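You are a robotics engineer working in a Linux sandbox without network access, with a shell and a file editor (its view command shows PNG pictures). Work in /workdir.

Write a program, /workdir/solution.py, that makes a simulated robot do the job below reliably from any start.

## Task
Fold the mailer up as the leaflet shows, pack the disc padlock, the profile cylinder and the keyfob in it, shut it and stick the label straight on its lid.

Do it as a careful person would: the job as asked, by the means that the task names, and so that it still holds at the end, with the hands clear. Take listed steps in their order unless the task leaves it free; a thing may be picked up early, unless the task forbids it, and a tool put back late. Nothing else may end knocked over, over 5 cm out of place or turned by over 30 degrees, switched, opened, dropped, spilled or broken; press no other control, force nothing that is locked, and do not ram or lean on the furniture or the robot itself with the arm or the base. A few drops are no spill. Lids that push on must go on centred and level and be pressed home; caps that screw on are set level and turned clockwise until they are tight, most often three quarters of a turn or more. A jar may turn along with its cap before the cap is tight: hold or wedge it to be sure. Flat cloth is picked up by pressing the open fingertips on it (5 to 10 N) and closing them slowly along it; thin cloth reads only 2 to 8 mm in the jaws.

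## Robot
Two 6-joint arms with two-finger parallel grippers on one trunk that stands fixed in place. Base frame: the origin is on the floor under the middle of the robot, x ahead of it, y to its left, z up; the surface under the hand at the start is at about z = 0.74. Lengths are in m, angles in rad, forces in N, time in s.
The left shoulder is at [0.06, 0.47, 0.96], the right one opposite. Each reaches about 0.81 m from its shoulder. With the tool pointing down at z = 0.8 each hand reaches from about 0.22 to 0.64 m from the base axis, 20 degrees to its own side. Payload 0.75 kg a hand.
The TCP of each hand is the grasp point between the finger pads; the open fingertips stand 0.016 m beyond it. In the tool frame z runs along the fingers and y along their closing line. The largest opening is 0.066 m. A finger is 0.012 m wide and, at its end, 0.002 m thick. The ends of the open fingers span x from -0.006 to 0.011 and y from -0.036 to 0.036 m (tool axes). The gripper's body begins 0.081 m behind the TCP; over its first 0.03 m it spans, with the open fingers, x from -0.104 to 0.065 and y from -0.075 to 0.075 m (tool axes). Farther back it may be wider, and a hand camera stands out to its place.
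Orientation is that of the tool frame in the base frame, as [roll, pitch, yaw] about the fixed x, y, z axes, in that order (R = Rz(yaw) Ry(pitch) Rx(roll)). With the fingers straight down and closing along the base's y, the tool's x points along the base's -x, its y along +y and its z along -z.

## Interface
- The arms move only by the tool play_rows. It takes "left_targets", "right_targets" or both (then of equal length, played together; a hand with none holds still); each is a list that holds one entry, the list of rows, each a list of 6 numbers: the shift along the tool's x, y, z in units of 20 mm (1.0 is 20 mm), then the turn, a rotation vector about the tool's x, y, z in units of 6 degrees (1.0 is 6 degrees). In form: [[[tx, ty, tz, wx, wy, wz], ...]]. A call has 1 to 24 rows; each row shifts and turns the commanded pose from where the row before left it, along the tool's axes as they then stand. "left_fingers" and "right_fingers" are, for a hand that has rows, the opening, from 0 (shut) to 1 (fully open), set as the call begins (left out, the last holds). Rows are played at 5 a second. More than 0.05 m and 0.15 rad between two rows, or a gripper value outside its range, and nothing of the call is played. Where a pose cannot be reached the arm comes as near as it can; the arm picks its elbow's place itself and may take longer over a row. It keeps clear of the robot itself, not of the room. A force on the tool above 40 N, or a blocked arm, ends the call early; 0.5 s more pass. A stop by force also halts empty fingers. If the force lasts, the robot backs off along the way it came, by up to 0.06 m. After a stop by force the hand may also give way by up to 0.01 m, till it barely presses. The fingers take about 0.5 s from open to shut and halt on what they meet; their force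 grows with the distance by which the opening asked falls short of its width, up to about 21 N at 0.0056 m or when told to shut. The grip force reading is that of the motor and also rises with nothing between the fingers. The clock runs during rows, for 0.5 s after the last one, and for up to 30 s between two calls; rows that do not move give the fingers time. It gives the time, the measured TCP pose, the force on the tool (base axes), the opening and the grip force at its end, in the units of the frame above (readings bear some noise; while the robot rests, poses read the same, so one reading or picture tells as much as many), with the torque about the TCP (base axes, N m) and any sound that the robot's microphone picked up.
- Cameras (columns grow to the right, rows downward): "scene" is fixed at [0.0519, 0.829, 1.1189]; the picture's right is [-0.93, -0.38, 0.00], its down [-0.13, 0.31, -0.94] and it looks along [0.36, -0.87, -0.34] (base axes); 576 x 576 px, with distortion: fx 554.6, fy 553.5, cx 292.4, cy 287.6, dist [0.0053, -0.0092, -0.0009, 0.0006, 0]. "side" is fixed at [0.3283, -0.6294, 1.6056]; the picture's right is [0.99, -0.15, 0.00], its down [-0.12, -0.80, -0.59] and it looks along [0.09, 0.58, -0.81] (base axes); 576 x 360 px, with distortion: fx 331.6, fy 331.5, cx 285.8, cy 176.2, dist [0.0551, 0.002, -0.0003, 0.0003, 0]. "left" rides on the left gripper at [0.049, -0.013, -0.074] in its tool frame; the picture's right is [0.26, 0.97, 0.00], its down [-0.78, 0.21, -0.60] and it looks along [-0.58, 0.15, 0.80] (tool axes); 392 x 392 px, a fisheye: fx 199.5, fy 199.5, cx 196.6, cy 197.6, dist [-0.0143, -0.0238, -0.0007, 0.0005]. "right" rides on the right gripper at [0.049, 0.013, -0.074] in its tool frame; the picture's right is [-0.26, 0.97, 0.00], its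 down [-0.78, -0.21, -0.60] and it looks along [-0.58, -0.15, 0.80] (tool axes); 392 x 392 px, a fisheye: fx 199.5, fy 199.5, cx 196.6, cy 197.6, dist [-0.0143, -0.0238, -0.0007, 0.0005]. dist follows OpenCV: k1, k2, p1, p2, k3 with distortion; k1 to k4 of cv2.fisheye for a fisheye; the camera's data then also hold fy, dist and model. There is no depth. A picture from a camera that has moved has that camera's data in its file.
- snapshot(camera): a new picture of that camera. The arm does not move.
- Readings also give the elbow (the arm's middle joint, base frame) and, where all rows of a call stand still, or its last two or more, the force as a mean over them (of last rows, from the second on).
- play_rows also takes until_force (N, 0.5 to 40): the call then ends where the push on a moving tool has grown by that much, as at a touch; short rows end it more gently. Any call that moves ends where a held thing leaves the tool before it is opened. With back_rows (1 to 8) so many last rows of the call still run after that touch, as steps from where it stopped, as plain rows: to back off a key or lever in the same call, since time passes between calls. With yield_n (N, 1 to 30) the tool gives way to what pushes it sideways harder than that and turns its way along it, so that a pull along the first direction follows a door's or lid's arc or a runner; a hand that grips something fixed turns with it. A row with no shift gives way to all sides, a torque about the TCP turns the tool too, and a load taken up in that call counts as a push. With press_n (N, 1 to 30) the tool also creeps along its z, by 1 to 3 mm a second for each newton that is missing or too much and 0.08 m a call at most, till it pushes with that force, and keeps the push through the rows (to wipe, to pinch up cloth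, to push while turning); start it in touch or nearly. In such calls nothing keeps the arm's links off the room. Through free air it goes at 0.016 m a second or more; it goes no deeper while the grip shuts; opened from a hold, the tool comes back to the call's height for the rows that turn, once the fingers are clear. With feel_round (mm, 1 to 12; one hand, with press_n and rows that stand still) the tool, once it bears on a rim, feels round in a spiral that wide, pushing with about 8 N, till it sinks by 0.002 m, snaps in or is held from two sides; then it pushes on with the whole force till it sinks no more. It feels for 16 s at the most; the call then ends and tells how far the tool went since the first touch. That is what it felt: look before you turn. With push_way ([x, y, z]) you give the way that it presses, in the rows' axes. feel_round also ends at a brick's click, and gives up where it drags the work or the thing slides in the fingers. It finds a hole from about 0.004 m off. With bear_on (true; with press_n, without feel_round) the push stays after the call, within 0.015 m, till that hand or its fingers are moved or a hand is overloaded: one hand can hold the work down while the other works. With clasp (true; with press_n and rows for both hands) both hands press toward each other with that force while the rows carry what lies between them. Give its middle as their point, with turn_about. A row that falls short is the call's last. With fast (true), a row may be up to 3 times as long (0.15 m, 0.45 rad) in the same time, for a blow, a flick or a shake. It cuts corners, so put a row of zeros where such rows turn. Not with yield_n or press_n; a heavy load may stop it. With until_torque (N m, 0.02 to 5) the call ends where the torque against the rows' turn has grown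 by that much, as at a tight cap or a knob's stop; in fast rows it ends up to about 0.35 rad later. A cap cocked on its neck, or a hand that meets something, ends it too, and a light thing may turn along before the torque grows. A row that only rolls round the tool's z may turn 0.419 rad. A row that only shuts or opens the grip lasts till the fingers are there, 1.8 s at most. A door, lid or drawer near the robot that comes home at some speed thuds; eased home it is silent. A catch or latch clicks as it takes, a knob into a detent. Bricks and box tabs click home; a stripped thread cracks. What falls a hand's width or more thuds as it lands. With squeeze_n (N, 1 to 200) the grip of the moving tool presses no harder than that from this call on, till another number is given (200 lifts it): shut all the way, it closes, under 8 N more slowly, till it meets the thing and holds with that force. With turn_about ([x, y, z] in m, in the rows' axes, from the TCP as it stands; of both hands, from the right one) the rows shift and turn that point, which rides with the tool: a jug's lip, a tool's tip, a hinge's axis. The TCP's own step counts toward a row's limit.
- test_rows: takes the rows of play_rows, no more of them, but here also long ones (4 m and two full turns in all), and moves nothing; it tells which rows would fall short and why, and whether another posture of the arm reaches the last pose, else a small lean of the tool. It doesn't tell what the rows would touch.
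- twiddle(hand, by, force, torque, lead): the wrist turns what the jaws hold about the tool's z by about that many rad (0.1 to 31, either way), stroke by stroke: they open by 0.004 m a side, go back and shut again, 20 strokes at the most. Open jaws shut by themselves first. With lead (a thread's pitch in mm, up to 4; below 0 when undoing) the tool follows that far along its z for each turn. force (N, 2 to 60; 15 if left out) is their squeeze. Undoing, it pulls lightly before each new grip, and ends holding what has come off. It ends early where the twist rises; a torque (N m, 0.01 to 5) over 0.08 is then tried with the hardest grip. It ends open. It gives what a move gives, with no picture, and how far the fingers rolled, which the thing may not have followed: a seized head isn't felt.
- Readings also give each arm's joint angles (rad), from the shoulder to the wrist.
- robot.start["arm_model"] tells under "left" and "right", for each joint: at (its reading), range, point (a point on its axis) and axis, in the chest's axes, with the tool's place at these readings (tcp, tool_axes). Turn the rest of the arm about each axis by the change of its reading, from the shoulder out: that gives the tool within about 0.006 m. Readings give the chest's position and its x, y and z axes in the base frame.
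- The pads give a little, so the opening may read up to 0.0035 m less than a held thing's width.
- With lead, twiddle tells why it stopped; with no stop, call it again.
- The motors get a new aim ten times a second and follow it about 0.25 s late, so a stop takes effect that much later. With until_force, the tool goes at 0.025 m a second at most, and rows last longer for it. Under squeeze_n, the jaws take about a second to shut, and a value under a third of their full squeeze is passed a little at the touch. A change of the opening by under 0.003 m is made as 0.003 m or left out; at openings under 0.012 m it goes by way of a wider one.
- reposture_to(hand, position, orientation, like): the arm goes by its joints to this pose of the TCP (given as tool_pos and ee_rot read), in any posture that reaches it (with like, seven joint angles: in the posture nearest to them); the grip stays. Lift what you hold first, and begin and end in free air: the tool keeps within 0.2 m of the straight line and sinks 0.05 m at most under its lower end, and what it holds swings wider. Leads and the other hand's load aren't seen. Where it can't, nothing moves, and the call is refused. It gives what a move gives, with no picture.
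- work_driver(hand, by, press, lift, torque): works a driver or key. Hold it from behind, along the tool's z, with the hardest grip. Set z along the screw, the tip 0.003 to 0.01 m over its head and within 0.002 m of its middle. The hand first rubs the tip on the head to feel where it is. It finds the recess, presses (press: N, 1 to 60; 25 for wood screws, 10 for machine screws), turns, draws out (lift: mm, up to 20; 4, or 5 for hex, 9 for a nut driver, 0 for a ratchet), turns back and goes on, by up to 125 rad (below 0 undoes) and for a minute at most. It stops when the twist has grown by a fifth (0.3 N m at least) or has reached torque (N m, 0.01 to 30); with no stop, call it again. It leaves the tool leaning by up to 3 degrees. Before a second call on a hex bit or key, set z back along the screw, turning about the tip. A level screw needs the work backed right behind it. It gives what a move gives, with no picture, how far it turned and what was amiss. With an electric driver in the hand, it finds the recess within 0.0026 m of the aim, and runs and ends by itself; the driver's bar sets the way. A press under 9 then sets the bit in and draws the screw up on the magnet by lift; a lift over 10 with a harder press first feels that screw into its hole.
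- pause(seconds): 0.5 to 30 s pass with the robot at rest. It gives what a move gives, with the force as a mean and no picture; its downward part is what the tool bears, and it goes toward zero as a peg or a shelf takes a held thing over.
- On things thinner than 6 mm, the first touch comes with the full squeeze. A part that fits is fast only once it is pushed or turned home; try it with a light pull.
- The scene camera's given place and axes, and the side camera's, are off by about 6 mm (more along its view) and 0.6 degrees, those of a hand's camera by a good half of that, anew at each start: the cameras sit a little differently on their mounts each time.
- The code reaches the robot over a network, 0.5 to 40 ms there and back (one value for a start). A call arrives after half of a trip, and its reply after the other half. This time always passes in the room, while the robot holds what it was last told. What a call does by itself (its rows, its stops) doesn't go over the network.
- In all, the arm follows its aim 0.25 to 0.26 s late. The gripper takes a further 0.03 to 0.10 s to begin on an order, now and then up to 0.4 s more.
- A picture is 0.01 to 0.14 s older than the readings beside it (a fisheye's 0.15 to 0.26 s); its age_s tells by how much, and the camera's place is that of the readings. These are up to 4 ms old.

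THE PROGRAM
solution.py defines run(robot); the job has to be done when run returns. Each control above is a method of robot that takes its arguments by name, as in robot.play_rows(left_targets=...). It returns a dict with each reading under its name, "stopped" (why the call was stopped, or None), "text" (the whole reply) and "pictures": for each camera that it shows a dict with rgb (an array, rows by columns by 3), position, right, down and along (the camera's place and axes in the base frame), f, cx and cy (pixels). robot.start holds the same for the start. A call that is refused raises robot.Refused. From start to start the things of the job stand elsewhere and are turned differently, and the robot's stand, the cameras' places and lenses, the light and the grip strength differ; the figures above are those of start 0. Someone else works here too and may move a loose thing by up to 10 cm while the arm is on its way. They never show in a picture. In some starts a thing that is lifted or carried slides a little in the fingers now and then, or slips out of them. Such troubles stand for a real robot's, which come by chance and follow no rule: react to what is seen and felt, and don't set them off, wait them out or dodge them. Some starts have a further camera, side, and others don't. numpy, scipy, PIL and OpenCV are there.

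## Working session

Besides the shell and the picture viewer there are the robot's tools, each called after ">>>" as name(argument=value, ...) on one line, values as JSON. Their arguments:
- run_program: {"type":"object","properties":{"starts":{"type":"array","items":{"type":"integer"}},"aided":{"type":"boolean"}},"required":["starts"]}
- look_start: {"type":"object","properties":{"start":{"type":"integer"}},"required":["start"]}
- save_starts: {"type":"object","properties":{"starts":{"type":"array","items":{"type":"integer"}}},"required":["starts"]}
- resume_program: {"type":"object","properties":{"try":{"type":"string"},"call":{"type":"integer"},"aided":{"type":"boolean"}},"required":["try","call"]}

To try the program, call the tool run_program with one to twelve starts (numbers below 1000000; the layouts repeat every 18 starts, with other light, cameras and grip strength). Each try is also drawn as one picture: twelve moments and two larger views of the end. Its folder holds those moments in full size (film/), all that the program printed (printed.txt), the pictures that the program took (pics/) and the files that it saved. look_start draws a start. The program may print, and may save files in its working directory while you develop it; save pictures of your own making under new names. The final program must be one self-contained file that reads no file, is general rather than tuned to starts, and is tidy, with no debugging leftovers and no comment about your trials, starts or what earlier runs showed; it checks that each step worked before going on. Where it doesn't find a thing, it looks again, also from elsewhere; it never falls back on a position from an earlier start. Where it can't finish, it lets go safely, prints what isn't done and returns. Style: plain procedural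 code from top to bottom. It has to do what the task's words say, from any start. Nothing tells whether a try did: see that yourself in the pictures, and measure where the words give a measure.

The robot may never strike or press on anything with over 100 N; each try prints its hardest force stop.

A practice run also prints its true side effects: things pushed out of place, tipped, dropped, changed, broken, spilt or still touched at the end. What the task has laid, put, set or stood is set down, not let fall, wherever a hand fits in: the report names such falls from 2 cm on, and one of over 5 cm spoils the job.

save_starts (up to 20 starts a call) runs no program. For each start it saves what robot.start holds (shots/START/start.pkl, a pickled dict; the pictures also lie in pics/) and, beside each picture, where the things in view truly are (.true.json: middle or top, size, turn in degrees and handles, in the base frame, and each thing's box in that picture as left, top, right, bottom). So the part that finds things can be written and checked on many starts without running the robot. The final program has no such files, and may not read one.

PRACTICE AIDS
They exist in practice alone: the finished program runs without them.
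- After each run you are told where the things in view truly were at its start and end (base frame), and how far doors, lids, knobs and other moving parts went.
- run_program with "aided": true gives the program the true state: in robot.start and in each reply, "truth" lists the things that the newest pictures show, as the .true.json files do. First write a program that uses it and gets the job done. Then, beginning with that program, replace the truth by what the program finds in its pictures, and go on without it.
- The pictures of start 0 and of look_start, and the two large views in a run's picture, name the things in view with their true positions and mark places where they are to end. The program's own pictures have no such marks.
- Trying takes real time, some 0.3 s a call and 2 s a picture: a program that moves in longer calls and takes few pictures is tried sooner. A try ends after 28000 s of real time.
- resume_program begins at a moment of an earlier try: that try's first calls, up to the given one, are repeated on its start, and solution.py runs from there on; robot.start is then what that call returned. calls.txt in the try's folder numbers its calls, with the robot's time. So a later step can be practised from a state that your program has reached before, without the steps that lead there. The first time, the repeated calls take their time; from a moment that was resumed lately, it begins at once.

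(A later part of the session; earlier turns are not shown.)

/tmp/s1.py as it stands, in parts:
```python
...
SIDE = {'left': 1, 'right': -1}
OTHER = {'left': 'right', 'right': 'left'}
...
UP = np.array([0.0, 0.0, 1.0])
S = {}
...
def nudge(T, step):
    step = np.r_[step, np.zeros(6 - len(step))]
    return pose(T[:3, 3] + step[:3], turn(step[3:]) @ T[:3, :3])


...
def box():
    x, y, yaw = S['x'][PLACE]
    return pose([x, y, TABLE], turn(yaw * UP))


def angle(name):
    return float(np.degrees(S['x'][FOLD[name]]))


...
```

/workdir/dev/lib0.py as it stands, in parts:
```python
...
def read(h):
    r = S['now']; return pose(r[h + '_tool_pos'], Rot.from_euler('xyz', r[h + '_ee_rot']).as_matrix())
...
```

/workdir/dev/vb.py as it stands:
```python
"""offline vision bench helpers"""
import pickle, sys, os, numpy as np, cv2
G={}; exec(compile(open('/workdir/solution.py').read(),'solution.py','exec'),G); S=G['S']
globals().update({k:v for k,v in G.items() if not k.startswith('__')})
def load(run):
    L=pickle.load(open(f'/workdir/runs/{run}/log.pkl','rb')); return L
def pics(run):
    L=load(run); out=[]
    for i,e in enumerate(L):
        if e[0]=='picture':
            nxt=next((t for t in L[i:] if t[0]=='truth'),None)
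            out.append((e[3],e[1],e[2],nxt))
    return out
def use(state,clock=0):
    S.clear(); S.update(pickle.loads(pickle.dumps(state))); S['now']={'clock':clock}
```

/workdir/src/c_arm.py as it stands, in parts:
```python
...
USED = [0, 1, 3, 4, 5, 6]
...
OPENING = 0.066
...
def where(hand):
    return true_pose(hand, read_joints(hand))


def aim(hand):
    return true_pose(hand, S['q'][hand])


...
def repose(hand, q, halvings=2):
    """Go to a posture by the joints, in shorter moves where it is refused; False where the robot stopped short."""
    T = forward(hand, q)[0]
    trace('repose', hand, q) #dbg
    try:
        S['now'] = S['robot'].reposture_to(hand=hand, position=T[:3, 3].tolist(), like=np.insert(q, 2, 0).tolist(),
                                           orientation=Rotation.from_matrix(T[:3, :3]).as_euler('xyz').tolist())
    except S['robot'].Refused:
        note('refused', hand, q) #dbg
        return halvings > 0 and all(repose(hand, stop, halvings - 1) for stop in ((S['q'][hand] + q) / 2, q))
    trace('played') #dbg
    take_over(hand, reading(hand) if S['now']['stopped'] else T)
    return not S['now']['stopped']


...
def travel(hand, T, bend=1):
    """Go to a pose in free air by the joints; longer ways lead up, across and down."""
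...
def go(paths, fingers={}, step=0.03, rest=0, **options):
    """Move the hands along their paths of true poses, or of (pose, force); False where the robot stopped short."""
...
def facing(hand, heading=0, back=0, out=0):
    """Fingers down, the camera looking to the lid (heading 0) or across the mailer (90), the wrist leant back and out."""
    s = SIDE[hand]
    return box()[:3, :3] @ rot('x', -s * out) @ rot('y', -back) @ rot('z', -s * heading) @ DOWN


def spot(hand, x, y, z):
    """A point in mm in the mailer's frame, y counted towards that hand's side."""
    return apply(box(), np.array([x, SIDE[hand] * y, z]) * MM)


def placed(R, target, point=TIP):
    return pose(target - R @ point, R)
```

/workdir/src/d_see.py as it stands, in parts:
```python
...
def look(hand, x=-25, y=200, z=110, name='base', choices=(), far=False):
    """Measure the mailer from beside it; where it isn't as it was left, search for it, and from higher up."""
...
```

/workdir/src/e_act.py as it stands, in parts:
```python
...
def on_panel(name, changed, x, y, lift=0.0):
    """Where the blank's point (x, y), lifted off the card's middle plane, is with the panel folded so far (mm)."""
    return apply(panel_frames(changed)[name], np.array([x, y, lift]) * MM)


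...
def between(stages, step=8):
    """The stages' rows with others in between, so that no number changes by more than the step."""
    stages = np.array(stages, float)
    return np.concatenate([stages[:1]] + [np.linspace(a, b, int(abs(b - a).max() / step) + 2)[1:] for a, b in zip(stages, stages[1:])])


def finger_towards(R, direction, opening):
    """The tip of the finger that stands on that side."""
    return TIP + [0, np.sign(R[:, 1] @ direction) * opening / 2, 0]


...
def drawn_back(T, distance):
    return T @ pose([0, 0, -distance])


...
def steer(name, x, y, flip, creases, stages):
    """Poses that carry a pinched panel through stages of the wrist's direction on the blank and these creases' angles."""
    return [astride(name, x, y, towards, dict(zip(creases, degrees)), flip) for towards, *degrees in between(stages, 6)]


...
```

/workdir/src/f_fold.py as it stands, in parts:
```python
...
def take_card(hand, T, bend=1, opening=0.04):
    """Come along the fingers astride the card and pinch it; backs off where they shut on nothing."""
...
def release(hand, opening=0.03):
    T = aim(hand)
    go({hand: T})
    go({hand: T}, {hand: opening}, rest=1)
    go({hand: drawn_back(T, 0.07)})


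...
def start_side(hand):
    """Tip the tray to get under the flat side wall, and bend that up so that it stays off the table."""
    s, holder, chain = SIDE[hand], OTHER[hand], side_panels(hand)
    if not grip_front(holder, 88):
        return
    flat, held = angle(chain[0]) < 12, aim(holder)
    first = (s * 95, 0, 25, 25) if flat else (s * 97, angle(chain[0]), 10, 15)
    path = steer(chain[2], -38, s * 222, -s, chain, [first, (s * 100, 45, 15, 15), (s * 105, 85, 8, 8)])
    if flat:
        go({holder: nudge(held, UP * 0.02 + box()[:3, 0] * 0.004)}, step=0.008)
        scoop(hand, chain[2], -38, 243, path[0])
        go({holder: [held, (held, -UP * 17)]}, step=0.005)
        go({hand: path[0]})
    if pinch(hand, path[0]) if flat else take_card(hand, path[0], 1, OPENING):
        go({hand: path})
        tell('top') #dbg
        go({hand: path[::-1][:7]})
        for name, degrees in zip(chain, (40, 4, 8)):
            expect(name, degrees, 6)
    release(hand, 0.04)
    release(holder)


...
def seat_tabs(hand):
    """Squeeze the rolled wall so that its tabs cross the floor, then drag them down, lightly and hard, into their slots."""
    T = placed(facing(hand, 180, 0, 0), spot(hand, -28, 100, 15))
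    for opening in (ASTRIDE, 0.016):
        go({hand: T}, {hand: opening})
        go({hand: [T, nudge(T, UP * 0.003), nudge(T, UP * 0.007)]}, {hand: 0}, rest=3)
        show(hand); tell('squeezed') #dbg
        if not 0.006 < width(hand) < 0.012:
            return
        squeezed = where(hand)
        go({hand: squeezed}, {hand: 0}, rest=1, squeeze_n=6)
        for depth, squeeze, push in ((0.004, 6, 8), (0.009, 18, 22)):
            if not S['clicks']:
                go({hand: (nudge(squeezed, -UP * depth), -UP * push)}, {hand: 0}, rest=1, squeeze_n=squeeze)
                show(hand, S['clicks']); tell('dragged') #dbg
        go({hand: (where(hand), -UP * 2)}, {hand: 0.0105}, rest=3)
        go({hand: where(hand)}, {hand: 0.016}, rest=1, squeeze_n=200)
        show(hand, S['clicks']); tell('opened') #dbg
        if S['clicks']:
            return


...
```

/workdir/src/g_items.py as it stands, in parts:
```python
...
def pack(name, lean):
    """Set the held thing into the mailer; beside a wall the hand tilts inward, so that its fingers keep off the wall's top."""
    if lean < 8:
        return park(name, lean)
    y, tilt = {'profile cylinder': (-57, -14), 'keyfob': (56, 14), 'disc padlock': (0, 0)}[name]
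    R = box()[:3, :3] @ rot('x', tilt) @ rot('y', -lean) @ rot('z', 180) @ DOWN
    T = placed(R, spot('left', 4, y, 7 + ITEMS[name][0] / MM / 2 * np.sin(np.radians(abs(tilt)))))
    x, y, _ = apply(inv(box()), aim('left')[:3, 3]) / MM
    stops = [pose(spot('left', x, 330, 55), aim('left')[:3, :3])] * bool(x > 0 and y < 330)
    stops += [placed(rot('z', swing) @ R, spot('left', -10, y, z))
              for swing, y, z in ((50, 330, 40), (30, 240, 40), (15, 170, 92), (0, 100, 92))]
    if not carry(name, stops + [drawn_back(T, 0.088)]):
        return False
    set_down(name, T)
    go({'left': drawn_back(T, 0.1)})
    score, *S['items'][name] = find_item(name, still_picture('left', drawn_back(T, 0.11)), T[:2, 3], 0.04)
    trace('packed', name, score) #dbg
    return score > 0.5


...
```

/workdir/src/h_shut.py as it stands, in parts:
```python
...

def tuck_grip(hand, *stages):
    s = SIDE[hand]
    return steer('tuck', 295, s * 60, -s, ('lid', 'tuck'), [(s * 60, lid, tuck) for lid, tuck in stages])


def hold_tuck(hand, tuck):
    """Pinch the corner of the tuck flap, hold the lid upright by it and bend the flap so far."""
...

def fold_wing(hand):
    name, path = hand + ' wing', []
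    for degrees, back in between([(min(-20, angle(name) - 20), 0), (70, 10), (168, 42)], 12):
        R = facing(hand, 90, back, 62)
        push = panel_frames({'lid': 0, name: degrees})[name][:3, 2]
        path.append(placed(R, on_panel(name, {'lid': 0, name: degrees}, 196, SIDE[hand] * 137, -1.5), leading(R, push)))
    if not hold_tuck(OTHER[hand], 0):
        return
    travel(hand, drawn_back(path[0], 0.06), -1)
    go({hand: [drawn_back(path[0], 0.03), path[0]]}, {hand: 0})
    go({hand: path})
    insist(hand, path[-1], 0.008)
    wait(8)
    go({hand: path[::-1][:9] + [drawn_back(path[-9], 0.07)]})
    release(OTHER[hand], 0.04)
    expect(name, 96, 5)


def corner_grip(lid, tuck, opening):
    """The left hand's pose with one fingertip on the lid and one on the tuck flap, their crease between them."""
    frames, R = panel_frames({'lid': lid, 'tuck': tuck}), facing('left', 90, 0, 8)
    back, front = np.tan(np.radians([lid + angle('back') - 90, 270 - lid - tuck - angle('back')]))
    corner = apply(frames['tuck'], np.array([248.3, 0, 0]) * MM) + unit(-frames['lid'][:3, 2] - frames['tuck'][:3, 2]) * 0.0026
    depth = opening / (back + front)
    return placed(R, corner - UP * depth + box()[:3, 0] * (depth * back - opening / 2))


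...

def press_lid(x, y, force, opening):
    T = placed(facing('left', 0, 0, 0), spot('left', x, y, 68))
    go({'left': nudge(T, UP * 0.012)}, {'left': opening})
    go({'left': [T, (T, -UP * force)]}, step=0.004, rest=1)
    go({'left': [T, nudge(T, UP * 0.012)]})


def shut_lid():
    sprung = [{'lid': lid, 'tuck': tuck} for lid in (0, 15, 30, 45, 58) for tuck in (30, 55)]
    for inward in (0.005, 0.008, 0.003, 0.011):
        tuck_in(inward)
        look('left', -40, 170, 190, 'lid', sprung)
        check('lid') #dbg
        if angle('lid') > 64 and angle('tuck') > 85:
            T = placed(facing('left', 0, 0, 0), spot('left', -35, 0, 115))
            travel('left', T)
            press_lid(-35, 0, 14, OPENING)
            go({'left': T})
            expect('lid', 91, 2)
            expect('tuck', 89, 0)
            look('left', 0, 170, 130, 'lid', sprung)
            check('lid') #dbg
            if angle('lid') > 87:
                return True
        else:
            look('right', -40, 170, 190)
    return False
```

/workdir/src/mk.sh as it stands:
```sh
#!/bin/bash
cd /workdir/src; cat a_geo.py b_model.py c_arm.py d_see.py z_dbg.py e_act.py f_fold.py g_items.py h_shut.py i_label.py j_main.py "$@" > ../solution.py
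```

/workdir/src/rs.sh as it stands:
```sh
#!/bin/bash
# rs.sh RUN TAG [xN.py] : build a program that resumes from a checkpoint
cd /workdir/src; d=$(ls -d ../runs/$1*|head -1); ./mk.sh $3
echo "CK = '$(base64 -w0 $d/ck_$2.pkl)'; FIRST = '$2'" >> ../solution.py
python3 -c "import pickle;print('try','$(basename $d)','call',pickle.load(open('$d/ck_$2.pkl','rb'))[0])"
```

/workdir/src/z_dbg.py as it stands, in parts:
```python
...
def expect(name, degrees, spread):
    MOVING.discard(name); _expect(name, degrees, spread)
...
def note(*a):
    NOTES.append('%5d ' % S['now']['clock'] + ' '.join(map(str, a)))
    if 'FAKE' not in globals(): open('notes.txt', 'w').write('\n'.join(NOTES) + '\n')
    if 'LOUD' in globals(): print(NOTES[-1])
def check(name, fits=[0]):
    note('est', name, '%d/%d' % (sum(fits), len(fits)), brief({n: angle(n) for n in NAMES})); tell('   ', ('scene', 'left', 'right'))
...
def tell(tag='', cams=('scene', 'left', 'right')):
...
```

View /workdir/runs/077_start6/film.png

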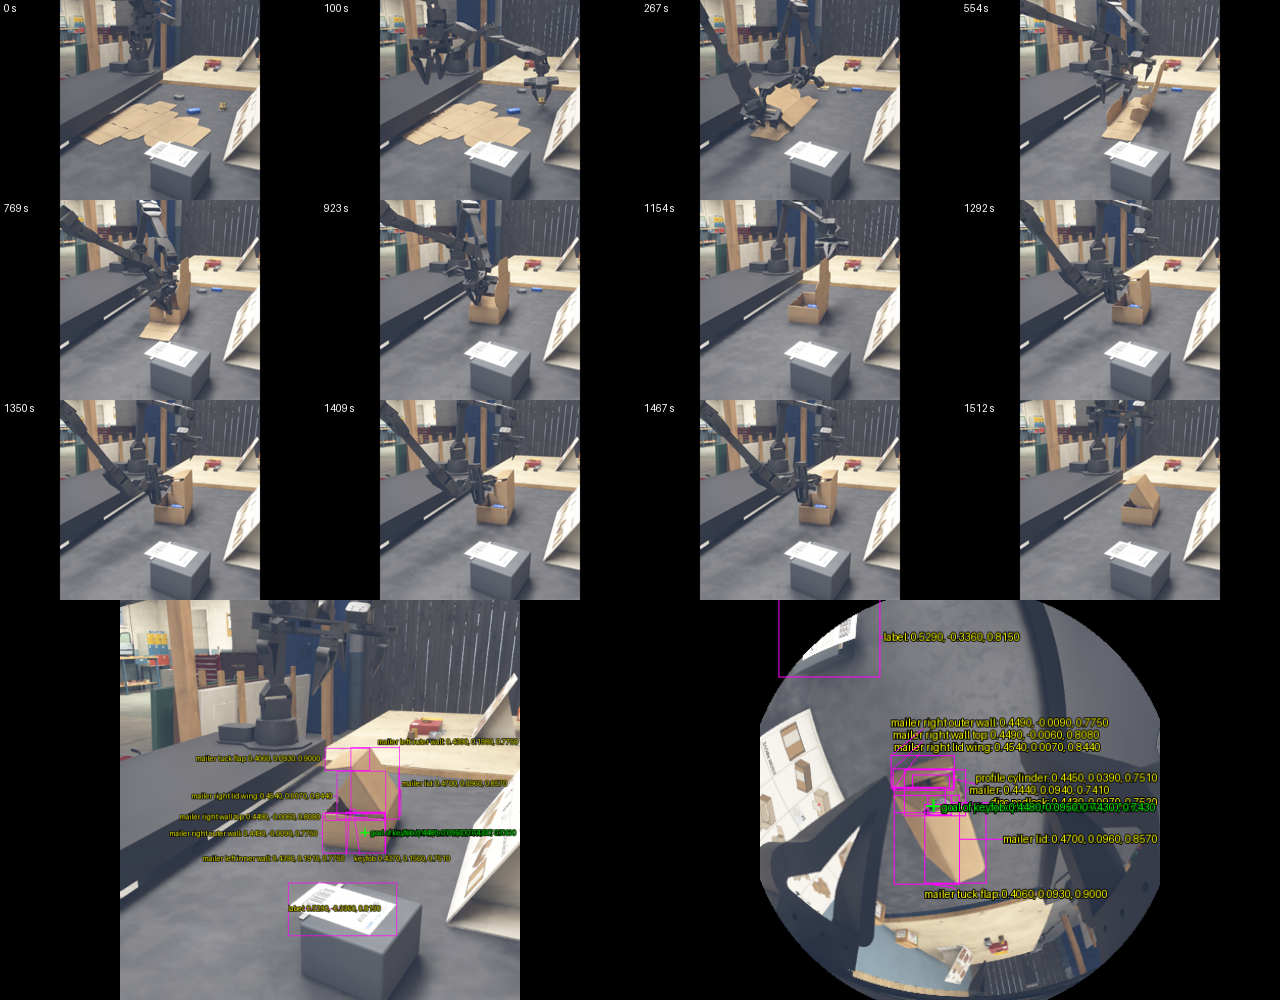

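```bash
cd /workdir; for r in 6 8; do echo "--- $r"; sed -n '/== step 19/,/== step 20/p' runs/077_start$r/notes.txt | grep -v " share " | sed -E 's/ (LBE|LFE|RBE|RFE|LOW|ROW|LWT|RWT|LIW|RIW|LW|RW)=-?[0-9]+//g' | cut -c1-150 | head -36; done; for r in 071_start1 071_start2 070_start3; do echo "--- $r"; grep "entering\|entered" runs/$r/notes.txt | sed -E 's/ (LBE|LFE|RBE|RFE|LOW|ROW|LWT|RWT|LIW|RIW|LW|RW)=-?[0-9]+//g'; done; cat dev/lg2.py
```

```text
--- 6
 1268 == step 19 shutting the lid
 1291 est tuck 0/1 back=90 front=89 lid=7 tuck=90
 1291 TRUE     (1 -1 0 tilt 0) back=90 front=90 lid=7 tuck=92
 1305 TRUE entering (3 -3 -1 tilt 0) back=90 front=90 lid=55 tuck=104
 1308 TRUE entered (4 -4 -1 tilt 0) back=87 front=89 lid=64 tuck=96
 1317 est lid 0/1 back=91 front=89 lid=37 tuck=60
 1317 TRUE     (0 0 -1 tilt 0) back=91 front=90 lid=37 tuck=61
 1350 est tuck 0/1 back=88 front=88 lid=7 tuck=93
 1350 TRUE     (0 -1 0 tilt 0) back=88 front=89 lid=7 tuck=95
 1365 TRUE entering (2 -2 0 tilt 0) back=89 front=90 lid=51 tuck=112
 1367 TRUE entered (5 -2 0 tilt 0) back=89 front=90 lid=70 tuck=104
 1376 est lid 0/1 back=90 front=89 lid=37 tuck=63
 1376 TRUE     (1 0 0 tilt 0) back=91 front=88 lid=37 tuck=65
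 1408 est tuck 0/1 back=88 front=88 lid=7 tuck=93
 1408 TRUE     (-1 0 0 tilt 0) back=88 front=89 lid=6 tuck=96
 1422 TRUE entering (3 -1 -1 tilt 0) back=89 front=89 lid=53 tuck=104
 1425 TRUE entered (5 -1 -1 tilt 0) back=88 front=89 lid=64 tuck=96
 1434 est lid 0/1 back=88 front=92 lid=37 tuck=63
 1434 TRUE     (3 -1 0 tilt 0) back=91 front=88 lid=35 tuck=65
 1467 est tuck 0/1 back=87 front=88 lid=3 tuck=93
 1467 TRUE     (0 0 0 tilt 0) back=88 front=89 lid=2 tuck=96
 1482 TRUE entering (12 -2 -2 tilt 0) back=90 front=89 lid=51 tuck=105
 1484 TRUE entered (13 -2 -2 tilt 0) back=88 front=89 lid=63 tuck=97
 1493 est lid 0/1 back=91 front=90 lid=34 tuck=63
 1493 TRUE     (2 -1 0 tilt 0) back=90 front=90 lid=35 tuck=65
 1511 end
--- 8
 1251 == step 19 shutting the lid
 1274 est tuck 0/1 back=89 front=89 lid=8 tuck=87
 1274 TRUE     (1 -10 -1 tilt 0) back=90 front=90 lid=7 tuck=91
 1288 TRUE entering (4 -11 -1 tilt 0) back=91 front=90 lid=48 tuck=108
 1290 TRUE entered (6 -12 -1 tilt 0) back=88 front=89 lid=63 tuck=100
 1300 est lid 0/1 back=91 front=89 lid=37 tuck=59
 1300 TRUE     (1 -8 -1 tilt 0) back=91 front=89 lid=37 tuck=62
 1332 est tuck 0/1 back=88 front=88 lid=8 tuck=90
 1332 TRUE     (1 -10 0 tilt 0) back=88 front=89 lid=9 tuck=94
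 1345 TRUE entering (13 -10 -1 tilt 0) back=89 front=90 lid=59 tuck=92
 1348 TRUE entered (15 -11 -1 tilt 0) back=91 front=90 lid=74 tuck=69
 1357 est lid 0/1 back=90 front=91 lid=41 tuck=59
 1357 TRUE     (2 -10 -1 tilt 0) back=91 front=88 lid=40 tuck=62
 1389 est tuck 0/1 back=87 front=89 lid=9 tuck=90
 1389 TRUE     (0 -10 0 tilt 0) back=88 front=90 lid=8 tuck=95
 1403 TRUE entering (12 -10 1 tilt 0) back=89 front=90 lid=56 tuck=88
 1406 TRUE entered (13 -10 1 tilt 0) back=91 front=90 lid=73 tuck=66
 1415 est lid 0/1 back=87 front=93 lid=42 tuck=60
 1415 TRUE     (5 -8 0 tilt 0) back=91 front=90 lid=38 tuck=62
 1420 refused right [ 0.8113  0.5807  0.6076 -0.0007  2.0557 -0.8152]
 1448 est tuck 0/1 back=88 front=89 lid=7 tuck=91
 1448 TRUE     (0 -11 0 tilt 0) back=88 front=90 lid=7 tuck=95
 1461 TRUE entering (13 -11 -1 tilt 0) back=89 front=90 lid=54 tuck=102
 1464 TRUE entered (15 -12 -1 tilt 0) back=90 front=90 lid=70 tuck=86
 1473 est lid 0/1 back=89 front=91 lid=36 tuck=60
 1473 TRUE     (1 -10 -1 tilt 0) back=90 front=89 lid=35 tuck=64
 1490 end
--- 071_start1
 1293 TRUE entering (8 -4 -1 tilt 0) back=91 front=90 lid=51 tuck=112
 1295 TRUE entered (9 -4 -1 tilt 0) back=91 front=90 lid=70 tuck=103
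--- 071_start2
 1200 TRUE entering (0 -2 1 tilt 0) back=91 front=90 lid=56 tuck=108
 1202 TRUE entered (0 -2 1 tilt 0) back=91 front=90 lid=72 tuck=102
--- 070_start3
 1275 TRUE entering (3 0 0 tilt 0) back=91 front=90 lid=51 tuck=108
 1277 TRUE entered (4 -1 0 tilt 0) back=91 front=89 lid=73 tuck=102
"""lg2.py RUN t0 t1 : the hands' places in the mailer's frame, with the state of the first picture after t1 (or before t0)"""
from vb import *
import glob
G['note']=lambda *a:print(*a)
run=os.path.basename(sorted(glob.glob(f'/workdir/runs/{sys.argv[1]}*'),key=len)[0]); t0,t1=map(float,sys.argv[2:4]); L=load(run)
P=[e for e in L if e[0]=='picture']; use(next((e for e in P if e[3]>t0+0.5),P[-1])[2]); last={}
for e in L:
    if e[0]=='move' and t0<=e[1]['clock']<=t1:
        S['now']=e[1]; S['q']=e[2]
        for h in HANDS:
            v=np.r_[e[2][h],width(h)/10]
            if h not in last or abs(last[h]-v).max()>1e-4: show(h,'STOP' if e[1]['stopped'] else '')
            last[h]=v
```

```bash
cd /workdir; for r in 7 0; do echo "--- $r"; sed -n '/== step 10/,/== step 14/p' runs/077_start$r/notes.txt | grep -v " share \| est " | sed -E 's/ (LBE|LFE|RBE|RFE|LW|RW|lid|back)=-?[0-9]+//g' | cut -c1-130 | head -50; done; grep -h packed runs/077*/notes.txt
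```

```text
--- 7
  684 == step 10 lifting the left side
  717 TRUE top (5 -6 -2 tilt 6) front=92 LOW=84 LWT=6 LIW=11
  743 TRUE     (3 -4 -1 tilt 0) front=84 LOW=39 LWT=4 LIW=9
  743 == step 11 rolling the left side in
  778 TRUE level (-2 -7 -1 tilt 0) front=92 LOW=90 LWT=48 LIW=21
  798 TRUE astride (-4 -7 -1 tilt 0) front=85 LOW=89 LWT=96 LIW=66
  817  l 817: -30 99 21.4 err -1.7 -0.8 -0.6 F 4 -5 -8 w 8.3
  817 TRUE squeezed (-4 -5 -2 tilt 0) front=83 LOW=90 LWT=70 LIW=110
  819 2 l 819: -31 99 16.1 err -1.1 -0.5 -1.2 F -3 3 9 w 9.2
  819 TRUE dragged (-5 -6 -1 tilt 0) front=86 LOW=90 LWT=80 LIW=100
  822 2 l 822: -31 99 12.9 err 0.3 -0.3 -0.3 F -4 3 3 w 15.6
  822 TRUE opened (-5 -6 -1 tilt 0) front=88 LOW=90 LWT=80 LIW=99
  844 TRUE     (5 -3 -1 tilt 0) front=86 LOW=90 LWT=80 LIW=99
  855 2 l 855: -2 98 70.0 err 0.6 0.8 -1.0 F 4 -5 21 w 0.0
  858 TRUE pressed (4 -1 0 tilt 0) front=89 LOW=90 LWT=92 LIW=87
  858 == step 12 lifting the right side
  892 TRUE top (18 11 8 tilt 5) front=91 LOW=90 LWT=92 LIW=87 ROW=51 RWT=13 RIW=24
  919 TRUE     (3 -4 0 tilt 0) front=89 LOW=90 LWT=92 LIW=87 ROW=23 RWT=3 RIW=10
  946 TRUE top (17 11 8 tilt 5) front=90 LOW=90 LWT=92 LIW=87 ROW=51 RWT=13 RIW=23
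  973 TRUE     (3 -4 0 tilt 0) front=90 LOW=90 LWT=92 LIW=87 ROW=24 RWT=3 RIW=10
  999 TRUE top (16 8 7 tilt 5) front=90 LOW=90 LWT=92 LIW=87 ROW=51 RWT=13 RIW=23
 1025 TRUE     (3 -4 0 tilt 0) front=89 LOW=90 LWT=92 LIW=87 ROW=24 RWT=3 RIW=10
 1052 TRUE top (20 10 10 tilt 6) front=90 LOW=90 LWT=92 LIW=87 ROW=50 RWT=13 RIW=24
 1079 TRUE     (3 -4 0 tilt 0) front=90 LOW=90 LWT=92 LIW=87 ROW=25 RWT=3 RIW=10
 1086 end
--- 0
  644 == step 10 lifting the left side
  677 TRUE top (6 -7 -2 tilt 4) front=90 LOW=84 LWT=6 LIW=11
  702 TRUE     (4 -1 0 tilt 0) front=85 LOW=38 LWT=4 LIW=9
  702 == step 11 rolling the left side in
  737 TRUE level (2 -4 0 tilt 0) front=91 LOW=90 LWT=48 LIW=22
  758 TRUE astride (1 -4 0 tilt 0) front=87 LOW=89 LWT=98 LIW=62
  776  l 776: -28 100 21.2 err 0.2 0.1 -0.8 F 2 -2 -8 w 8.4
  776 TRUE squeezed (2 -3 -1 tilt 0) front=85 LOW=90 LWT=69 LIW=111
  779 0 l 779: -27 100 14.7 err 0.5 0.1 -2.5 F 1 0 9 w 8.9
  779 TRUE dragged (2 -3 -1 tilt 0) front=86 LOW=90 LWT=70 LIW=110
  781 0 l 781: -27 100 12.6 err 0.3 0.2 0.4 F 0 -1 26 w 8.4
  781 TRUE dragged (2 -3 -1 tilt 0) front=86 LOW=90 LWT=70 LIW=110
  785 0 l 785: -31 103 7.4 err -0.2 -0.1 -0.8 F 1 -1 2 w 15.8
  785 TRUE opened (2 0 -2 tilt 0) front=85 LOW=90 LWT=77 LIW=103
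  788  l 788: -30 101 18.1 err -1.6 0.9 -3.8 F 0 0 -9 w 8.6
  788 TRUE squeezed (1 -2 -1 tilt 1) front=86 LOW=90 LWT=77 LIW=103
  791 0 l 791: -31 101 11.3 err -1.4 -0.1 -2.9 F 3 -1 9 w 8.9
  791 TRUE dragged (1 -2 -1 tilt 0) front=86 LOW=90 LWT=79 LIW=101
  793 2 l 793: -31 101 8.9 err -1.4 -0.2 -0.3 F 0 0 27 w 8.4
  793 TRUE dragged (1 -2 -1 tilt 0) front=87 LOW=90 LWT=80 LIW=100
  793    ! 793.9 stopped in row 2 (left hand): the force on the tool passed its limit at 40 N (the readings are from after the sto
  794 2 l 794: -35 104 2.7 err -0.1 -0.6 -0.0 F 0 0 0 w 15.2
  794 TRUE opened (1 -2 -1 tilt 0) front=88 LOW=90 LWT=81 LIW=99
  816 TRUE     (4 -2 0 tilt 0) front=88 LOW=90 LWT=81 LIW=98
  826 2 l 826: -3 98 69.2 err 0.3 1.3 -1.8 F 4 -3 21 w 0.0
  829 TRUE pressed (4 -1 0 tilt 0) front=87 LOW=90 LWT=92 LIW=88
  829 == step 12 lifting the right side
  863 TRUE top (16 14 8 tilt 5) front=90 LOW=90 LWT=92 LIW=88 ROW=51 RWT=13 RIW=23
  887 TRUE     (3 -3 0 tilt 0) front=91 LOW=90 LWT=92 LIW=88 ROW=23 RWT=3 RIW=9
  913 TRUE top (4 0 1 tilt 3) front=91 LOW=90 LWT=92 LIW=88 ROW=84 RWT=6 RIW=12
  937 TRUE     (4 -2 0 tilt 0) front=89 LOW=90 LWT=92 LIW=88 ROW=38 RWT=3 RIW=10
  937 == step 13 rolling the right side in
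  972 TRUE level (2 -2 0 tilt 0) front=90 LOW=90 LWT=91 LIW=88 ROW=90 RWT=50 RIW=23
  976 TRUE astride (2 -2 0 tilt 0) front=90 LOW=90 LWT=91 LIW=88 ROW=90 RWT=99 RIW=60
  995  r 995: -30 -100 19.0 err -2.2 0.2 -3.0 F 7 13 -8 w 8.4
  995 TRUE squeezed (2 -1 0 tilt 0) front=90 LOW=90 LWT=91 LIW=88 ROW=90 RWT=72 RIW=108
  997 2 r 997: -30 -99 12.9 err 0.0 0.4 -2.1 F 1 2 9 w 9.1
  997 TRUE dragged (2 -1 0 tilt 0) front=89 LOW=90 LWT=91 LIW=88 ROW=90 RWT=80 RIW=100
 1000 2 r 1000: -33 -102 3.1 err 0.4 -0.8 -1.6 F 0 0 2 w 16.0
 1000 TRUE opened (2 -1 0 tilt 0) front=89 LOW=90 LWT=91 LIW=88 ROW=90 RWT=81 RIW=98
 1022 TRUE     (5 -4 0 tilt 0) front=89 LOW=90 LWT=91 LIW=88 ROW=90 RWT=81 RIW=98
 1032 2 r 1032: -3 -98 69.0 err -0.0 -1.3 -2.1 F 2 4 22 w 0.0
 1035 TRUE pressed (4 -5 0 tilt 0) front=91 LOW=90 LWT=91 ROW=90 RWT=95 RIW=86
 1035 == step 14 packing the profile cylinder
 1071 packed profile cylinder 0.75 [  3. -54.   0.]
 1102 packed keyfob 0.84 [ 2. 57.  0.]
 1134 packed disc padlock 0.74 [ 3. -1.  0.]
  980 packed profile cylinder 0.73 [  3. -56.   0.]
 1009 packed keyfob 0.86 [ 3. 55.  0.]
 1041 packed disc padlock 0.75 [3. 1. 0.]
 1013 packed profile cylinder 0.7 [  1. -52.   0.]
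 1044 packed keyfob 0.87 [ 2. 56.  0.]
 1075 packed disc padlock 0.78 [ 4. -0.  0.]
 1023 packed profile cylinder 0.39 [  3. -55.   0.]
 1101 packed keyfob 0.85 [ 1. 57.  0.]
 1134 packed disc padlock 0.8 [3. 1. 0.]
 1012 packed profile cylinder 0.73 [  2. -57.   0.]
 1043 packed keyfob 0.81 [ 4. 58.  0.]
 1117 packed disc padlock 0.75 [ 7. -2.  0.]
```

```bash
cd /workdir/dev; python3 lg2.py 077_start7 880 900 | cut -c1-90; python3 lg2.py 077_start7 705 720 | cut -c1-90; ls ../runs/077_start7/film; grep -n "== step 1[23]" -A1 ../runs/077_start[4568]/notes.txt | grep top | sed -E 's/ (LBE|LFE|LW|RW|LOW|LWT|LIW)=-?[0-9]+//g' | cut -d- -f3-; grep "TRUE top" ../runs/077_start7/notes.txt | tail -2
```

```text
 l 880: -59 49 67.8 err 0.5 -0.6 -0.1 F 1 -1 -5 w 2.2
 r 880: -39 -228 94.2 err 0.9 -0.8 -98.2 F 1 0 4 w 66.0
 r 881: -38 -229 33.4 err 0.0 -1.7 -2.8 F -1 -1 3 w 66.0
 r 883: -37 -206 25.4 err 0.9 -0.6 -0.8 F -5 -4 3 w 66.0
 l 886: -62 50 46.2 err 0.5 0.2 -1.7 F -2 0 20 w 2.2
 r 886: -36 -206 37.3 err 1.7 -0.4 -1.6 F 5 3 -7 w 66.0
 r 888: -39 -204 39.8 err -1.4 1.7 0.9 F 4 3 -3 w 2.1
 r 892: -2 -133 120.9 err 38.2 -30.4 1.6 F -6 -29 4 w 7.3
 r 894: -39 -154 100.6 err -1.1 3.5 -3.0 F 7 11 -5 w 1.9
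 r 897: -40 -154 100.3 err -1.8 3.3 -3.4 F -1 -1 0 w 40.0
 r 898: -53 -171 170.4 err -1.7 0.1 -0.7 F 1 0 -5 w 40.0
 l 705: -39 227 96.4 err -1.1 -2.5 -92.2 F 1 0 3 w 66.0
 r 705: -57 -49 70.0 err 1.8 0.9 2.0 F 0 2 -3 w 2.4
 l 706: -39 229 34.0 err -1.2 1.4 -2.2 F -5 0 3 w 66.0
 l 708: -39 206 26.1 err -0.9 0.5 -0.2 F -5 1 4 w 66.0
 r 711: -62 -51 48.8 err 1.0 -0.6 0.8 F 5 5 21 w 2.5
 l 712: -38 205 37.7 err 0.5 -0.4 -1.1 F 5 0 -7 w 66.0
 l 714: -41 201 39.4 err -2.4 -4.2 0.5 F 5 -3 -1 w 2.2
 l 717: -42 101 114.9 err -3.9 0.7 -4.3 F -5 8 -4 w 1.9
 l 719: -43 152 100.0 err -4.7 -5.4 -3.7 F 8 -9 -6 w 2.1
00_0s.png
01_48s.png
02_99s.png
03_194s.png
04_312s.png
05_458s.png
06_584s.png
07_684s.png
08_799s.png
09_893s.png
10_1000s.png
11_1086s.png
  821 TRUE top (-3 3 0 tilt 2) front=91 ROW=84 RWT=5 RIW=11 RFE=94
  823 TRUE top (1 0 3 tilt 6) front=91 ROW=86 RWT=5 RIW=10 RFE=92
  861 TRUE top (2 2 1 tilt 4) front=91 ROW=85 RWT=6 RIW=10 RFE=93
  850 TRUE top (5 -4 2 tilt 5) front=91 ROW=85 RWT=6 RIW=11 RFE=94
  999 TRUE top (16 8 7 tilt 5) front=90 LOW=90 LWT=92 LIW=87 LFE=90 ROW=51 RWT=13 RIW=23 RFE=97 RW=2
 1052 TRUE top (20 10 10 tilt 6) front=90 LOW=90 LWT=92 LIW=87 LFE=90 ROW=50 RWT=13 RIW=24 RFE=97 RW=3
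```

View /workdir/runs/077_start7/film/09_893s.png

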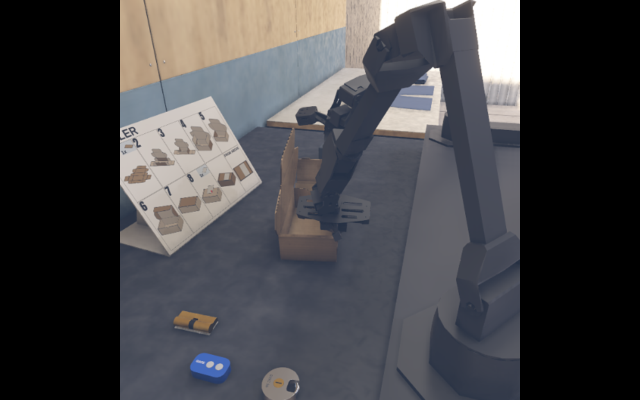

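```bash
cd /workdir/dev; cat > lg3.py <<'E'
"""lg3.py RUN t0 t1 hand: wanted and read joints"""
from vb import *
import glob
run=os.path.basename(sorted(glob.glob(f'/workdir/runs/{sys.argv[1]}*'),key=len)[0]); t0,t1=map(float,sys.argv[2:4]); L=load(run); h=sys.argv[4]
for e in L:
    if e[0]=='move' and t0<=e[1]['clock']<=t1:
        print(e[1]['clock'], np.round(e[2][h],2), np.round(np.array(e[1][h+'_joint angles'])[USED],2), np.round(e[1][h+'_moment'],2), e[1]['stopped'])
E
python3 lg3.py 077_start7 886 898 right; echo; python3 lg3.py 077_start0 857 865 right; echo; python3 lg3.py 077_start0 907 914 right; echo; python3 lg3.py 077_start4 815 822 right
```

```text
886.1 [ 0.63  0.54  2.05  1.44  0.52 -0.67] [ 0.62  0.55  2.04  1.43  0.52 -0.66] [0.07 0.11 0.04] None
886.8 [ 0.63  0.51  2.05  1.39  0.53 -0.6 ] [ 0.62  0.51  2.04  1.39  0.53 -0.6 ] [-0.06 -0.09 -0.2 ] None
888.8 [ 0.63  0.51  2.05  1.39  0.53 -0.6 ] [ 0.63  0.51  2.05  1.38  0.53 -0.6 ] [0.17 0.04 0.07] None
892.5 [ 1.11  0.81  0.96 -0.35  1.43  1.13] [ 1.03  0.82  0.95 -0.37  1.46  1.07] [0.71 0.19 0.74] None
894.6 [ 0.93  0.46  1.64 -0.06  0.79  0.96] [ 0.94  0.47  1.63 -0.06  0.79  0.97] [ 0.   -0.19 -0.11] None
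895.3 [ 0.93  0.46  1.64 -0.06  0.79  0.96] [ 0.94  0.47  1.63 -0.06  0.78  0.97] [-0.06 -0.17 -0.01] None
897.3 [ 0.93  0.46  1.64 -0.06  0.79  0.96] [ 0.94  0.47  1.63 -0.06  0.78  0.97] [-0.12 -0.02  0.05] None

857.5 [ 0.65  0.49  2.08  1.48  0.48 -0.71] [ 0.65  0.5   2.08  1.47  0.48 -0.7 ] [-0.15 -0.12 -0.21] None
859.4 [ 0.65  0.49  2.08  1.48  0.48 -0.71] [ 0.65  0.49  2.08  1.48  0.48 -0.7 ] [ 0.31  0.01 -0.13] None
863.2 [ 1.12  0.81  0.96 -0.34  1.42  1.11] [ 1.04  0.8   0.97 -0.36  1.43  1.06] [0.62 0.26 0.63] None

907.7 [ 0.65  0.29  2.13  1.2   0.48 -0.39] [ 0.66  0.29  2.12  1.2   0.48 -0.39] [0.   0.07 0.07] None
908.6 [ 0.7   0.41  2.06  1.33  0.43 -0.49] [ 0.7   0.41  2.06  1.33  0.43 -0.49] [0.12 0.19 0.18] None
910.5 [ 0.7   0.41  2.06  1.33  0.43 -0.49] [ 0.71  0.42  2.05  1.34  0.43 -0.5 ] [0.03 0.01 0.06] None
913.6 [ 1.13  0.83  0.91 -0.34  1.44  1.11] [ 1.13  0.84  0.92 -0.33  1.44  1.1 ] [0.21 0.15 0.03] None

815.3 [ 0.63  0.54  2.06  1.48  0.53 -0.7 ] [ 0.63  0.54  2.06  1.48  0.53 -0.7 ] [0.04 0.07 0.14] None
816.0 [ 0.64  0.5   2.06  1.43  0.54 -0.63] [ 0.64  0.51  2.06  1.43  0.54 -0.63] [-0.06 -0.12 -0.21] None
818.0 [ 0.64  0.5   2.06  1.43  0.54 -0.63] [ 0.65  0.5   2.06  1.43  0.54 -0.62] [ 0.03 -0.1  -0.08] None
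821.8 [ 1.13  0.79  1.   -0.34  1.42  1.16] [ 1.13  0.8   1.   -0.34  1.42  1.17] [0.21 0.   0.06] None
```

```bash
cd /workdir/src; cp h_shut.py old/h_shut_v1.py; python3 - <<'E'
s=open('h_shut.py').read()
a=s.index('def tuck_grip'); b=s.index('def fold_wing')
s=s[:a]+'''def hold_tuck(hand, lid, tuck):
    """Pinch the corner of the tuck flap, and bring the lid and the flap to these angles by it."""
    s, found = SIDE[hand], (angle('lid'), angle('tuck'))
    path = steer('tuck', 295, s * 60, -s, ('lid', 'tuck'), [(s * 65, *degrees) for degrees in (found, (min(lid, found[0]), tuck), (lid, tuck))])
    if not take_card(hand, path[0], -1, 0.055):
        return False
    go({hand: path + [(path[-1], -UP * 5)]})
    expect('lid', lid + 3, 3)
    expect('tuck', tuck * 0.95, 3)
    return True


'''+s[b:]
s=s.replace("hold_tuck(OTHER[hand], 0)","hold_tuck(OTHER[hand], 0, 0)").replace("(168, 42)","(161, 40)").replace("expect(name, 96, 5)","expect(name, 95, 4)")
a=s.index('def corner_grip'); b=s.index('def press_lid')
s=s[:a]+'''def corner_points(lid, tuck):
    """Where the fingertips bear on the lid and on the tuck flap, the crease between them."""
    return [on_panel(name, {'lid': lid, 'tuck': tuck}, x, 0, -1.5) for name, x in (('lid', 208), ('tuck', 289))]


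def corner_grip(lid, tuck):
    """The left hand's pose and opening that hold the lid and the tuck flap at these angles."""
    back, front = corner_points(lid, tuck)
    span = np.linalg.norm(back - front)
    return placed(facing('left', 90, np.degrees(np.arcsin((back - front)[2] / span)), 8), (back + front) / 2), span


def tuck_in():
    """The right hand bends the tuck flap over; the left takes it over by the corner, steers it in behind the front wall
    and pushes the lid home with the finger that lies on it."""
    if not hold_tuck('right', 22, 98):
        return
    look('left', 0, 190, 215)
    check('tuck') #dbg
    lid = angle('lid')
    T, span = corner_grip(lid, 95)
    travel('left', drawn_back(T, 0.06))
    go({'left': [drawn_back(T, 0.02), T]}, {'left': OPENING}, step=0.01)
    go({'left': T}, {'left': span}, rest=1)
    tell('taken') #dbg
    release('right', 0.009)
    go({'right': nudge(drawn_back(aim('right'), 0.03), UP * 0.08)})
    tell('alone') #dbg
    for tuck in (102, 109, 116):
        T, span = corner_grip(lid, tuck)
        go({'left': T}, {'left': span})
    tell('squeezed') #dbg
    go({'left': [corner_grip(degrees, 116)[0] for degrees in np.linspace(lid, 55, 10)]}, step=0.008)
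    tell('entering') #dbg
    go({'left': [corner_grip(degrees, 116)[0] for degrees in np.linspace(55, 66, 5)]}, step=0.005)
    tell('entered') #dbg
    path = []
    for degrees, back in between([(66, -34), (92, -12)], 4):
        R = facing('left', 90, back, 8)
        path.append(placed(R, corner_points(degrees, 90)[0], finger_towards(R, box()[:3, 0], OPENING)))
    go({'left': path[0]}, {'left': OPENING}, step=0.004)
    go({'left': path + [(path[-1], -UP * 12)]}, step=0.008, rest=1)
    tell('home') #dbg
    go({'left': [path[-1], nudge(path[-1], UP * 0.08)]})
    expect('lid', 91, 2)
    expect('tuck', 89, 0)


'''+s[b:]
a=s.index('def shut_lid')
s=s[:a]+'''def shut_lid():
    sprung = [{'lid': lid, 'tuck': tuck} for lid, tuck in ((5, 5), (15, 55), (38, 60), (50, 60), (75, 100))]
    for force in (14, 18, 22, 26, 30):
        if angle('lid') < 60:
            tuck_in()
        else:
            travel('left', placed(facing('left', 0, 0, 0), spot('left', -35, 0, 125)))
            press_lid(-35, 0, force, OPENING)
        look('left', -20, 170, 160, 'lid', sprung)
        check('lid') #dbg
        if angle('lid') > 87:
            return True
        look('right', -20, 170, 160)
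    return False
'''
open('h_shut.py','w').write(s)

s=open('f_fold.py').read()
s=s.replace("[first, (s * 100, 45, 15, 15), (s * 105, 85, 8, 8)]","[first, (s * 108, 45, 15, 15), (s * 120, 85, 8, 8)]")
s=s.replace('''        go({hand: (where(hand), -UP * 2)}, {hand: 0.0105}, rest=3)
        go({hand: where(hand)}, {hand: 0.016}, rest=1, squeeze_n=200)
''','''        go({hand: where(hand)})
        low = nudge(T, -UP * 0.007)
        go({hand: aim(hand)}, {hand: 0.0105}, rest=2)
        go({hand: (low, -UP * 3)}, step=0.003, rest=1)
        go({hand: low}, {hand: 0.016}, rest=1, squeeze_n=200)
''')
open('f_fold.py','w').write(s)
s=open('g_items.py').read()
s=s.replace("{'profile cylinder': (-57, -14), 'keyfob': (56, 14), 'disc padlock': (0, 0)}","{'profile cylinder': (-59, -14), 'keyfob': (53, 14), 'disc padlock': (-3, 0)}")
open('g_items.py','w').write(s)
s=open('c_arm.py').read()
s=s.replace("""    except S['robot'].Refused:
        note('refused', hand, q) #dbg""","""    except S['robot'].Refused:
        import sys; note('refused', hand, q, sys.exc_info()[1]) #dbg""")
open('c_arm.py','w').write(s)
E
./mk.sh; python3 fake.py 6 2>&1 | sed -n '/step 10/,$p'
```

```text
== step 10
== step 11
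   423.3 CLOSE left outer wall left 7 [-28. 100.   8.]
   423.3 CLOSE left inner wall left 7 [-28. 100.   8.]
   428.8 REPOSE tuck left 14 [-27.  99.  86.]
   431.0 REPOSE lid left 14 [  1.  95. 133.]
== step 12
== step 13
   518.6 CLOSE right outer wall right 7 [ -28. -100.    8.]
   518.6 CLOSE right inner wall right 7 [ -28. -100.    8.]
   524.3 REPOSE tuck right 13 [-27. -98.  95.]
== step 14
   549.5 CLOSE lid left 6 [  2. -56.  23.]
   549.5 CLOSE tuck left 8 [ -5. -44.  71.]
   553.8 CLOSE right wall top left 6 [  4. -59.  11.]
   553.8 CLOSE right inner wall left 6 [  4. -59.  11.]
== step 15
   556.0 REPOSE tuck left 10 [-11. -33. 117.]
   567.2 CLOSE tuck left 8 [-10. 123.  92.]
   567.2 CLOSE left wing left 2 [-10. 217.  57.]
   572.0 CLOSE lid left 6 [ 2. 50. 23.]
== step 16
   578.3 REPOSE tuck left 9 [-11.  27. 117.]
   594.5 CLOSE lid left 7 [ 2. -3. 19.]
== step 17
== step 18
== step 19
== step 20
   693.2 CLOSE feeder right 9 [  87. -412.   79.]
time 760.5 retries []
calls 886 time 760.5
```

```bash
cd /workdir/src; echo "LAST = 20" > x28.py; ./rs.sh 077_start6 17 x28.py
```

```text
try 077_start6 call 849
```

>>> resume_program(try="077_start6", call=849, aided=true)

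```text
start 6: the program ran to its end; ended at 1370 s after 184 calls; force stops 0; side effects: none; picture: runs/078_start6/film.png
truly, at the start (base frame, m): mailer middle [0.272, -0.008, 0.741], turned -106.0 degrees; disc padlock middle [0.369, 0.318, 0.749], turned -1.0 degrees; mailer inside top [0.276, -0.009, 0.743], turned -106.0 degrees; profile cylinder middle [0.604, 0.251, 0.748], turned -83.0 degrees; keyfob middle [0.487, 0.142, 0.748], turned -140.0 degrees; label middle [0.529, -0.336, 0.815], turned -102.0 degrees; mailer back wall middle [0.363, -0.035, 0.741], turned to -0.0 degrees (shut 90.0, open 0.0); mailer right back ear middle [0.326, -0.157, 0.741], turned to 0.0 degrees (shut 90.0, open 0.0); mailer lid middle [0.453, -0.061, 0.741], turned to -0.0 degrees (shut 90.0, open 0.0); mailer right outer wall middle [0.233, -0.14, 0.741], turned to 0.0 degrees (shut 90.0, open 0.0); mailer right lid wing middle [0.42, -0.174, 0.741], turned to 0.0 degrees (shut 90.0, open 0.0); mailer right wall top middle [0.223, -0.175, 0.741], turned to 0.0 degrees (shut 90.0, open 0.0); mailer left back ear middle [0.398, 0.088, 0.741], turned to 0.0 degrees (shut 90.0, open 0.0); mailer front wall middle [0.181, 0.018, 0.741], turned to 0.0 degrees (shut 90.0, open 0.0); mailer right inner wall middle [0.213, -0.21, 0.741], turned to 0.0 degrees (shut 90.0, open 0.0); mailer left lid wing middle [0.486, 0.051, 0.741], turned to 0.0 degrees (shut 90.0, open 0.0)
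truly, at the end (base frame, m): mailer middle [0.399, 0.087, 0.741], turned -88.0 degrees; disc padlock middle [0.401, 0.09, 0.752], turned -87.0 degrees; mailer inside top [0.403, 0.087, 0.743], turned -88.0 degrees; profile cylinder middle [0.403, 0.033, 0.751], turned -177.0 degrees; keyfob middle [0.395, 0.149, 0.751], turned 3.0 degrees; label middle [0.529, -0.336, 0.815], turned -102.0 degrees; mailer left lid wing middle [0.393, 0.177, 0.828], turned to 94.7 degrees (shut 90.0, open 0.0); mailer tuck flap middle [0.338, 0.085, 0.876], turned to 55.5 degrees (shut 90.0, open 0.0); mailer left wall top middle [0.395, 0.187, 0.808], turned to 90.5 degrees (shut 90.0, open 0.0); mailer lid middle [0.413, 0.088, 0.847], turned to 49.3 degrees (shut 90.0, open 0.0); mailer left outer wall middle [0.395, 0.19, 0.775], turned to 89.6 degrees (shut 90.0, open 0.0); mailer left inner wall middle [0.395, 0.183, 0.775], turned to 88.9 degrees (shut 90.0, open 0.0); mailer left front ear middle [0.361, 0.186, 0.773], turned to 89.6 degrees (shut 90.0, open 0.0); mailer left back ear middle [0.428, 0.188, 0.773], turned to 89.6 degrees (shut 90.0, open 0.0); mailer front wall middle [0.338, 0.084, 0.775], turned to 90.5 degrees (shut 90.0, open 0.0); mailer back wall middle [0.46, 0.089, 0.775], turned to 91.1 degrees (shut 90.0, open 0.0)
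truly, parts that move: mailer back wall turns from 90 (shut) to 0 (open) degrees: -0 at the start, -0 to 91.2 on the way, 91.1 at the end; mailer right back ear turns from 90 (shut) to 0 (open) degrees: 0 at the start, -17.7 to 163.5 on the way, 89.6 at the end; mailer lid turns from 90 (shut) to 0 (open) degrees: -0 at the start, -1.6 to 85.7 on the way, 49.3 at the end; mailer right outer wall turns from 90 (shut) to 0 (open) degrees: 0 at the start, -6 to 90.4 on the way, 89.6 at the end; mailer right lid wing turns from 90 (shut) to 0 (open) degrees: 0 at the start, -0.2 to 165 on the way, 98.3 at the end; mailer right wall top turns from 90 (shut) to 0 (open) degrees: 0 at the start, -0.1 to 98.5 on the way, 92.8 at the end; mailer left back ear turns from 90 (shut) to 0 (open) degrees: 0 at the start, -17.7 to 161.4 on the way, 89.6 at the end; mailer front wall turns from 90 (shut) to 0 (open) degrees: 0 at the start, 0 to 92.2 on the way, 90.5 at the end
  poor 1327.3 left 0.64 fit039
Stopped at shutting the lid: the way of the right arm is blocked. Not done: shutting the lid, sticking the label on.
time 1369.9 retries []
```

```bash
cd /workdir; cat > dev/nl.sh <<'E'
#!/bin/bash
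d=${1:+$(ls -d /workdir/runs/$1*|head -1)/}; d=${d:-$(ls -d /workdir/runs/*/|tail -1)}
sed -n '/== step 1[789]/,$p' ${d}notes.txt | grep -v " share " | sed -E 's/ (LBE|LFE|RBE|RFE|LOW|ROW|LWT|RWT|LIW|RIW)=-?[0-9]+//g; s/ tilt 0//; s/ +/ /g' | cut -c1-200
E
chmod +x dev/nl.sh; dev/nl.sh
```

```text
 1133 == step 17 folding the right wing
 1199 est right wing 59/72 back=90 front=89 RW=94
 1199 TRUE (0 -1 0) front=89 RW=98
 1199 == step 18 folding the left wing
 1266 est left wing 59/74 back=90 front=90 LW=90 RW=94
 1266 TRUE (1 0 0) front=90 LW=95 RW=98
 1266 == step 19 shutting the lid
 1290 est tuck 0/1 back=91 front=89 lid=24 tuck=95 LW=94 RW=94
 1290 TRUE (0 -1 0) back=91 front=90 lid=25 tuck=95 LW=95 RW=98
 1298 TRUE taken (0 -1 0) back=91 front=90 lid=25 tuck=96 LW=95 RW=98
 1302 TRUE alone (0 -1 0) back=91 front=90 lid=25 tuck=96 LW=95 RW=98
 1304 ! 1304.0 stopped in row 1 (left hand): the held thing left the tool; the commanded pose is now the measured one []
 1306 TRUE squeezed (1 -1 0) back=91 front=90 lid=20 tuck=103 LW=95 RW=98
 1309 TRUE entering (1 -1 0) back=91 front=90 lid=48 tuck=112 LW=95 RW=98
 1311 TRUE entered (2 -2 0) back=91 front=90 lid=60 tuck=112 LW=95 RW=98
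 1318 TRUE home (-1 0 0) back=91 front=90 lid=86 tuck=56 LW=95 RW=98
 1327 est lid 0/1 back=91 front=90 lid=49 tuck=54 LW=94 RW=94
 1327 TRUE (0 -1 -1) back=92 front=90 lid=49 tuck=56 LW=95 RW=98
 1348 refused right [ 0.9676 0.7346 2.2868 -0.1977 -1.5355 -1.7814] it found no way there; nothing moved
 1349 refused right [ 0.9676 0.7346 2.2868 -0.1977 -1.5355 -1.7814] it found no way there; nothing moved
 1349 refused right [ 0.9677 0.6312 2.3138 -0.2034 -1.4457 -1.7646] it found no way there; nothing moved
 1359 refused right [ 0.9676 0.7346 2.2868 -0.1977 -1.5355 -1.7814] it found no way there; nothing moved
 1360 refused right [ 0.9676 0.7346 2.2868 -0.1977 -1.5355 -1.7814] it found no way there; nothing moved
 1360 refused right [ 0.9675 0.6345 2.3129 -0.2015 -1.4508 -1.7641] it found no way there; nothing moved
 1369 end
```

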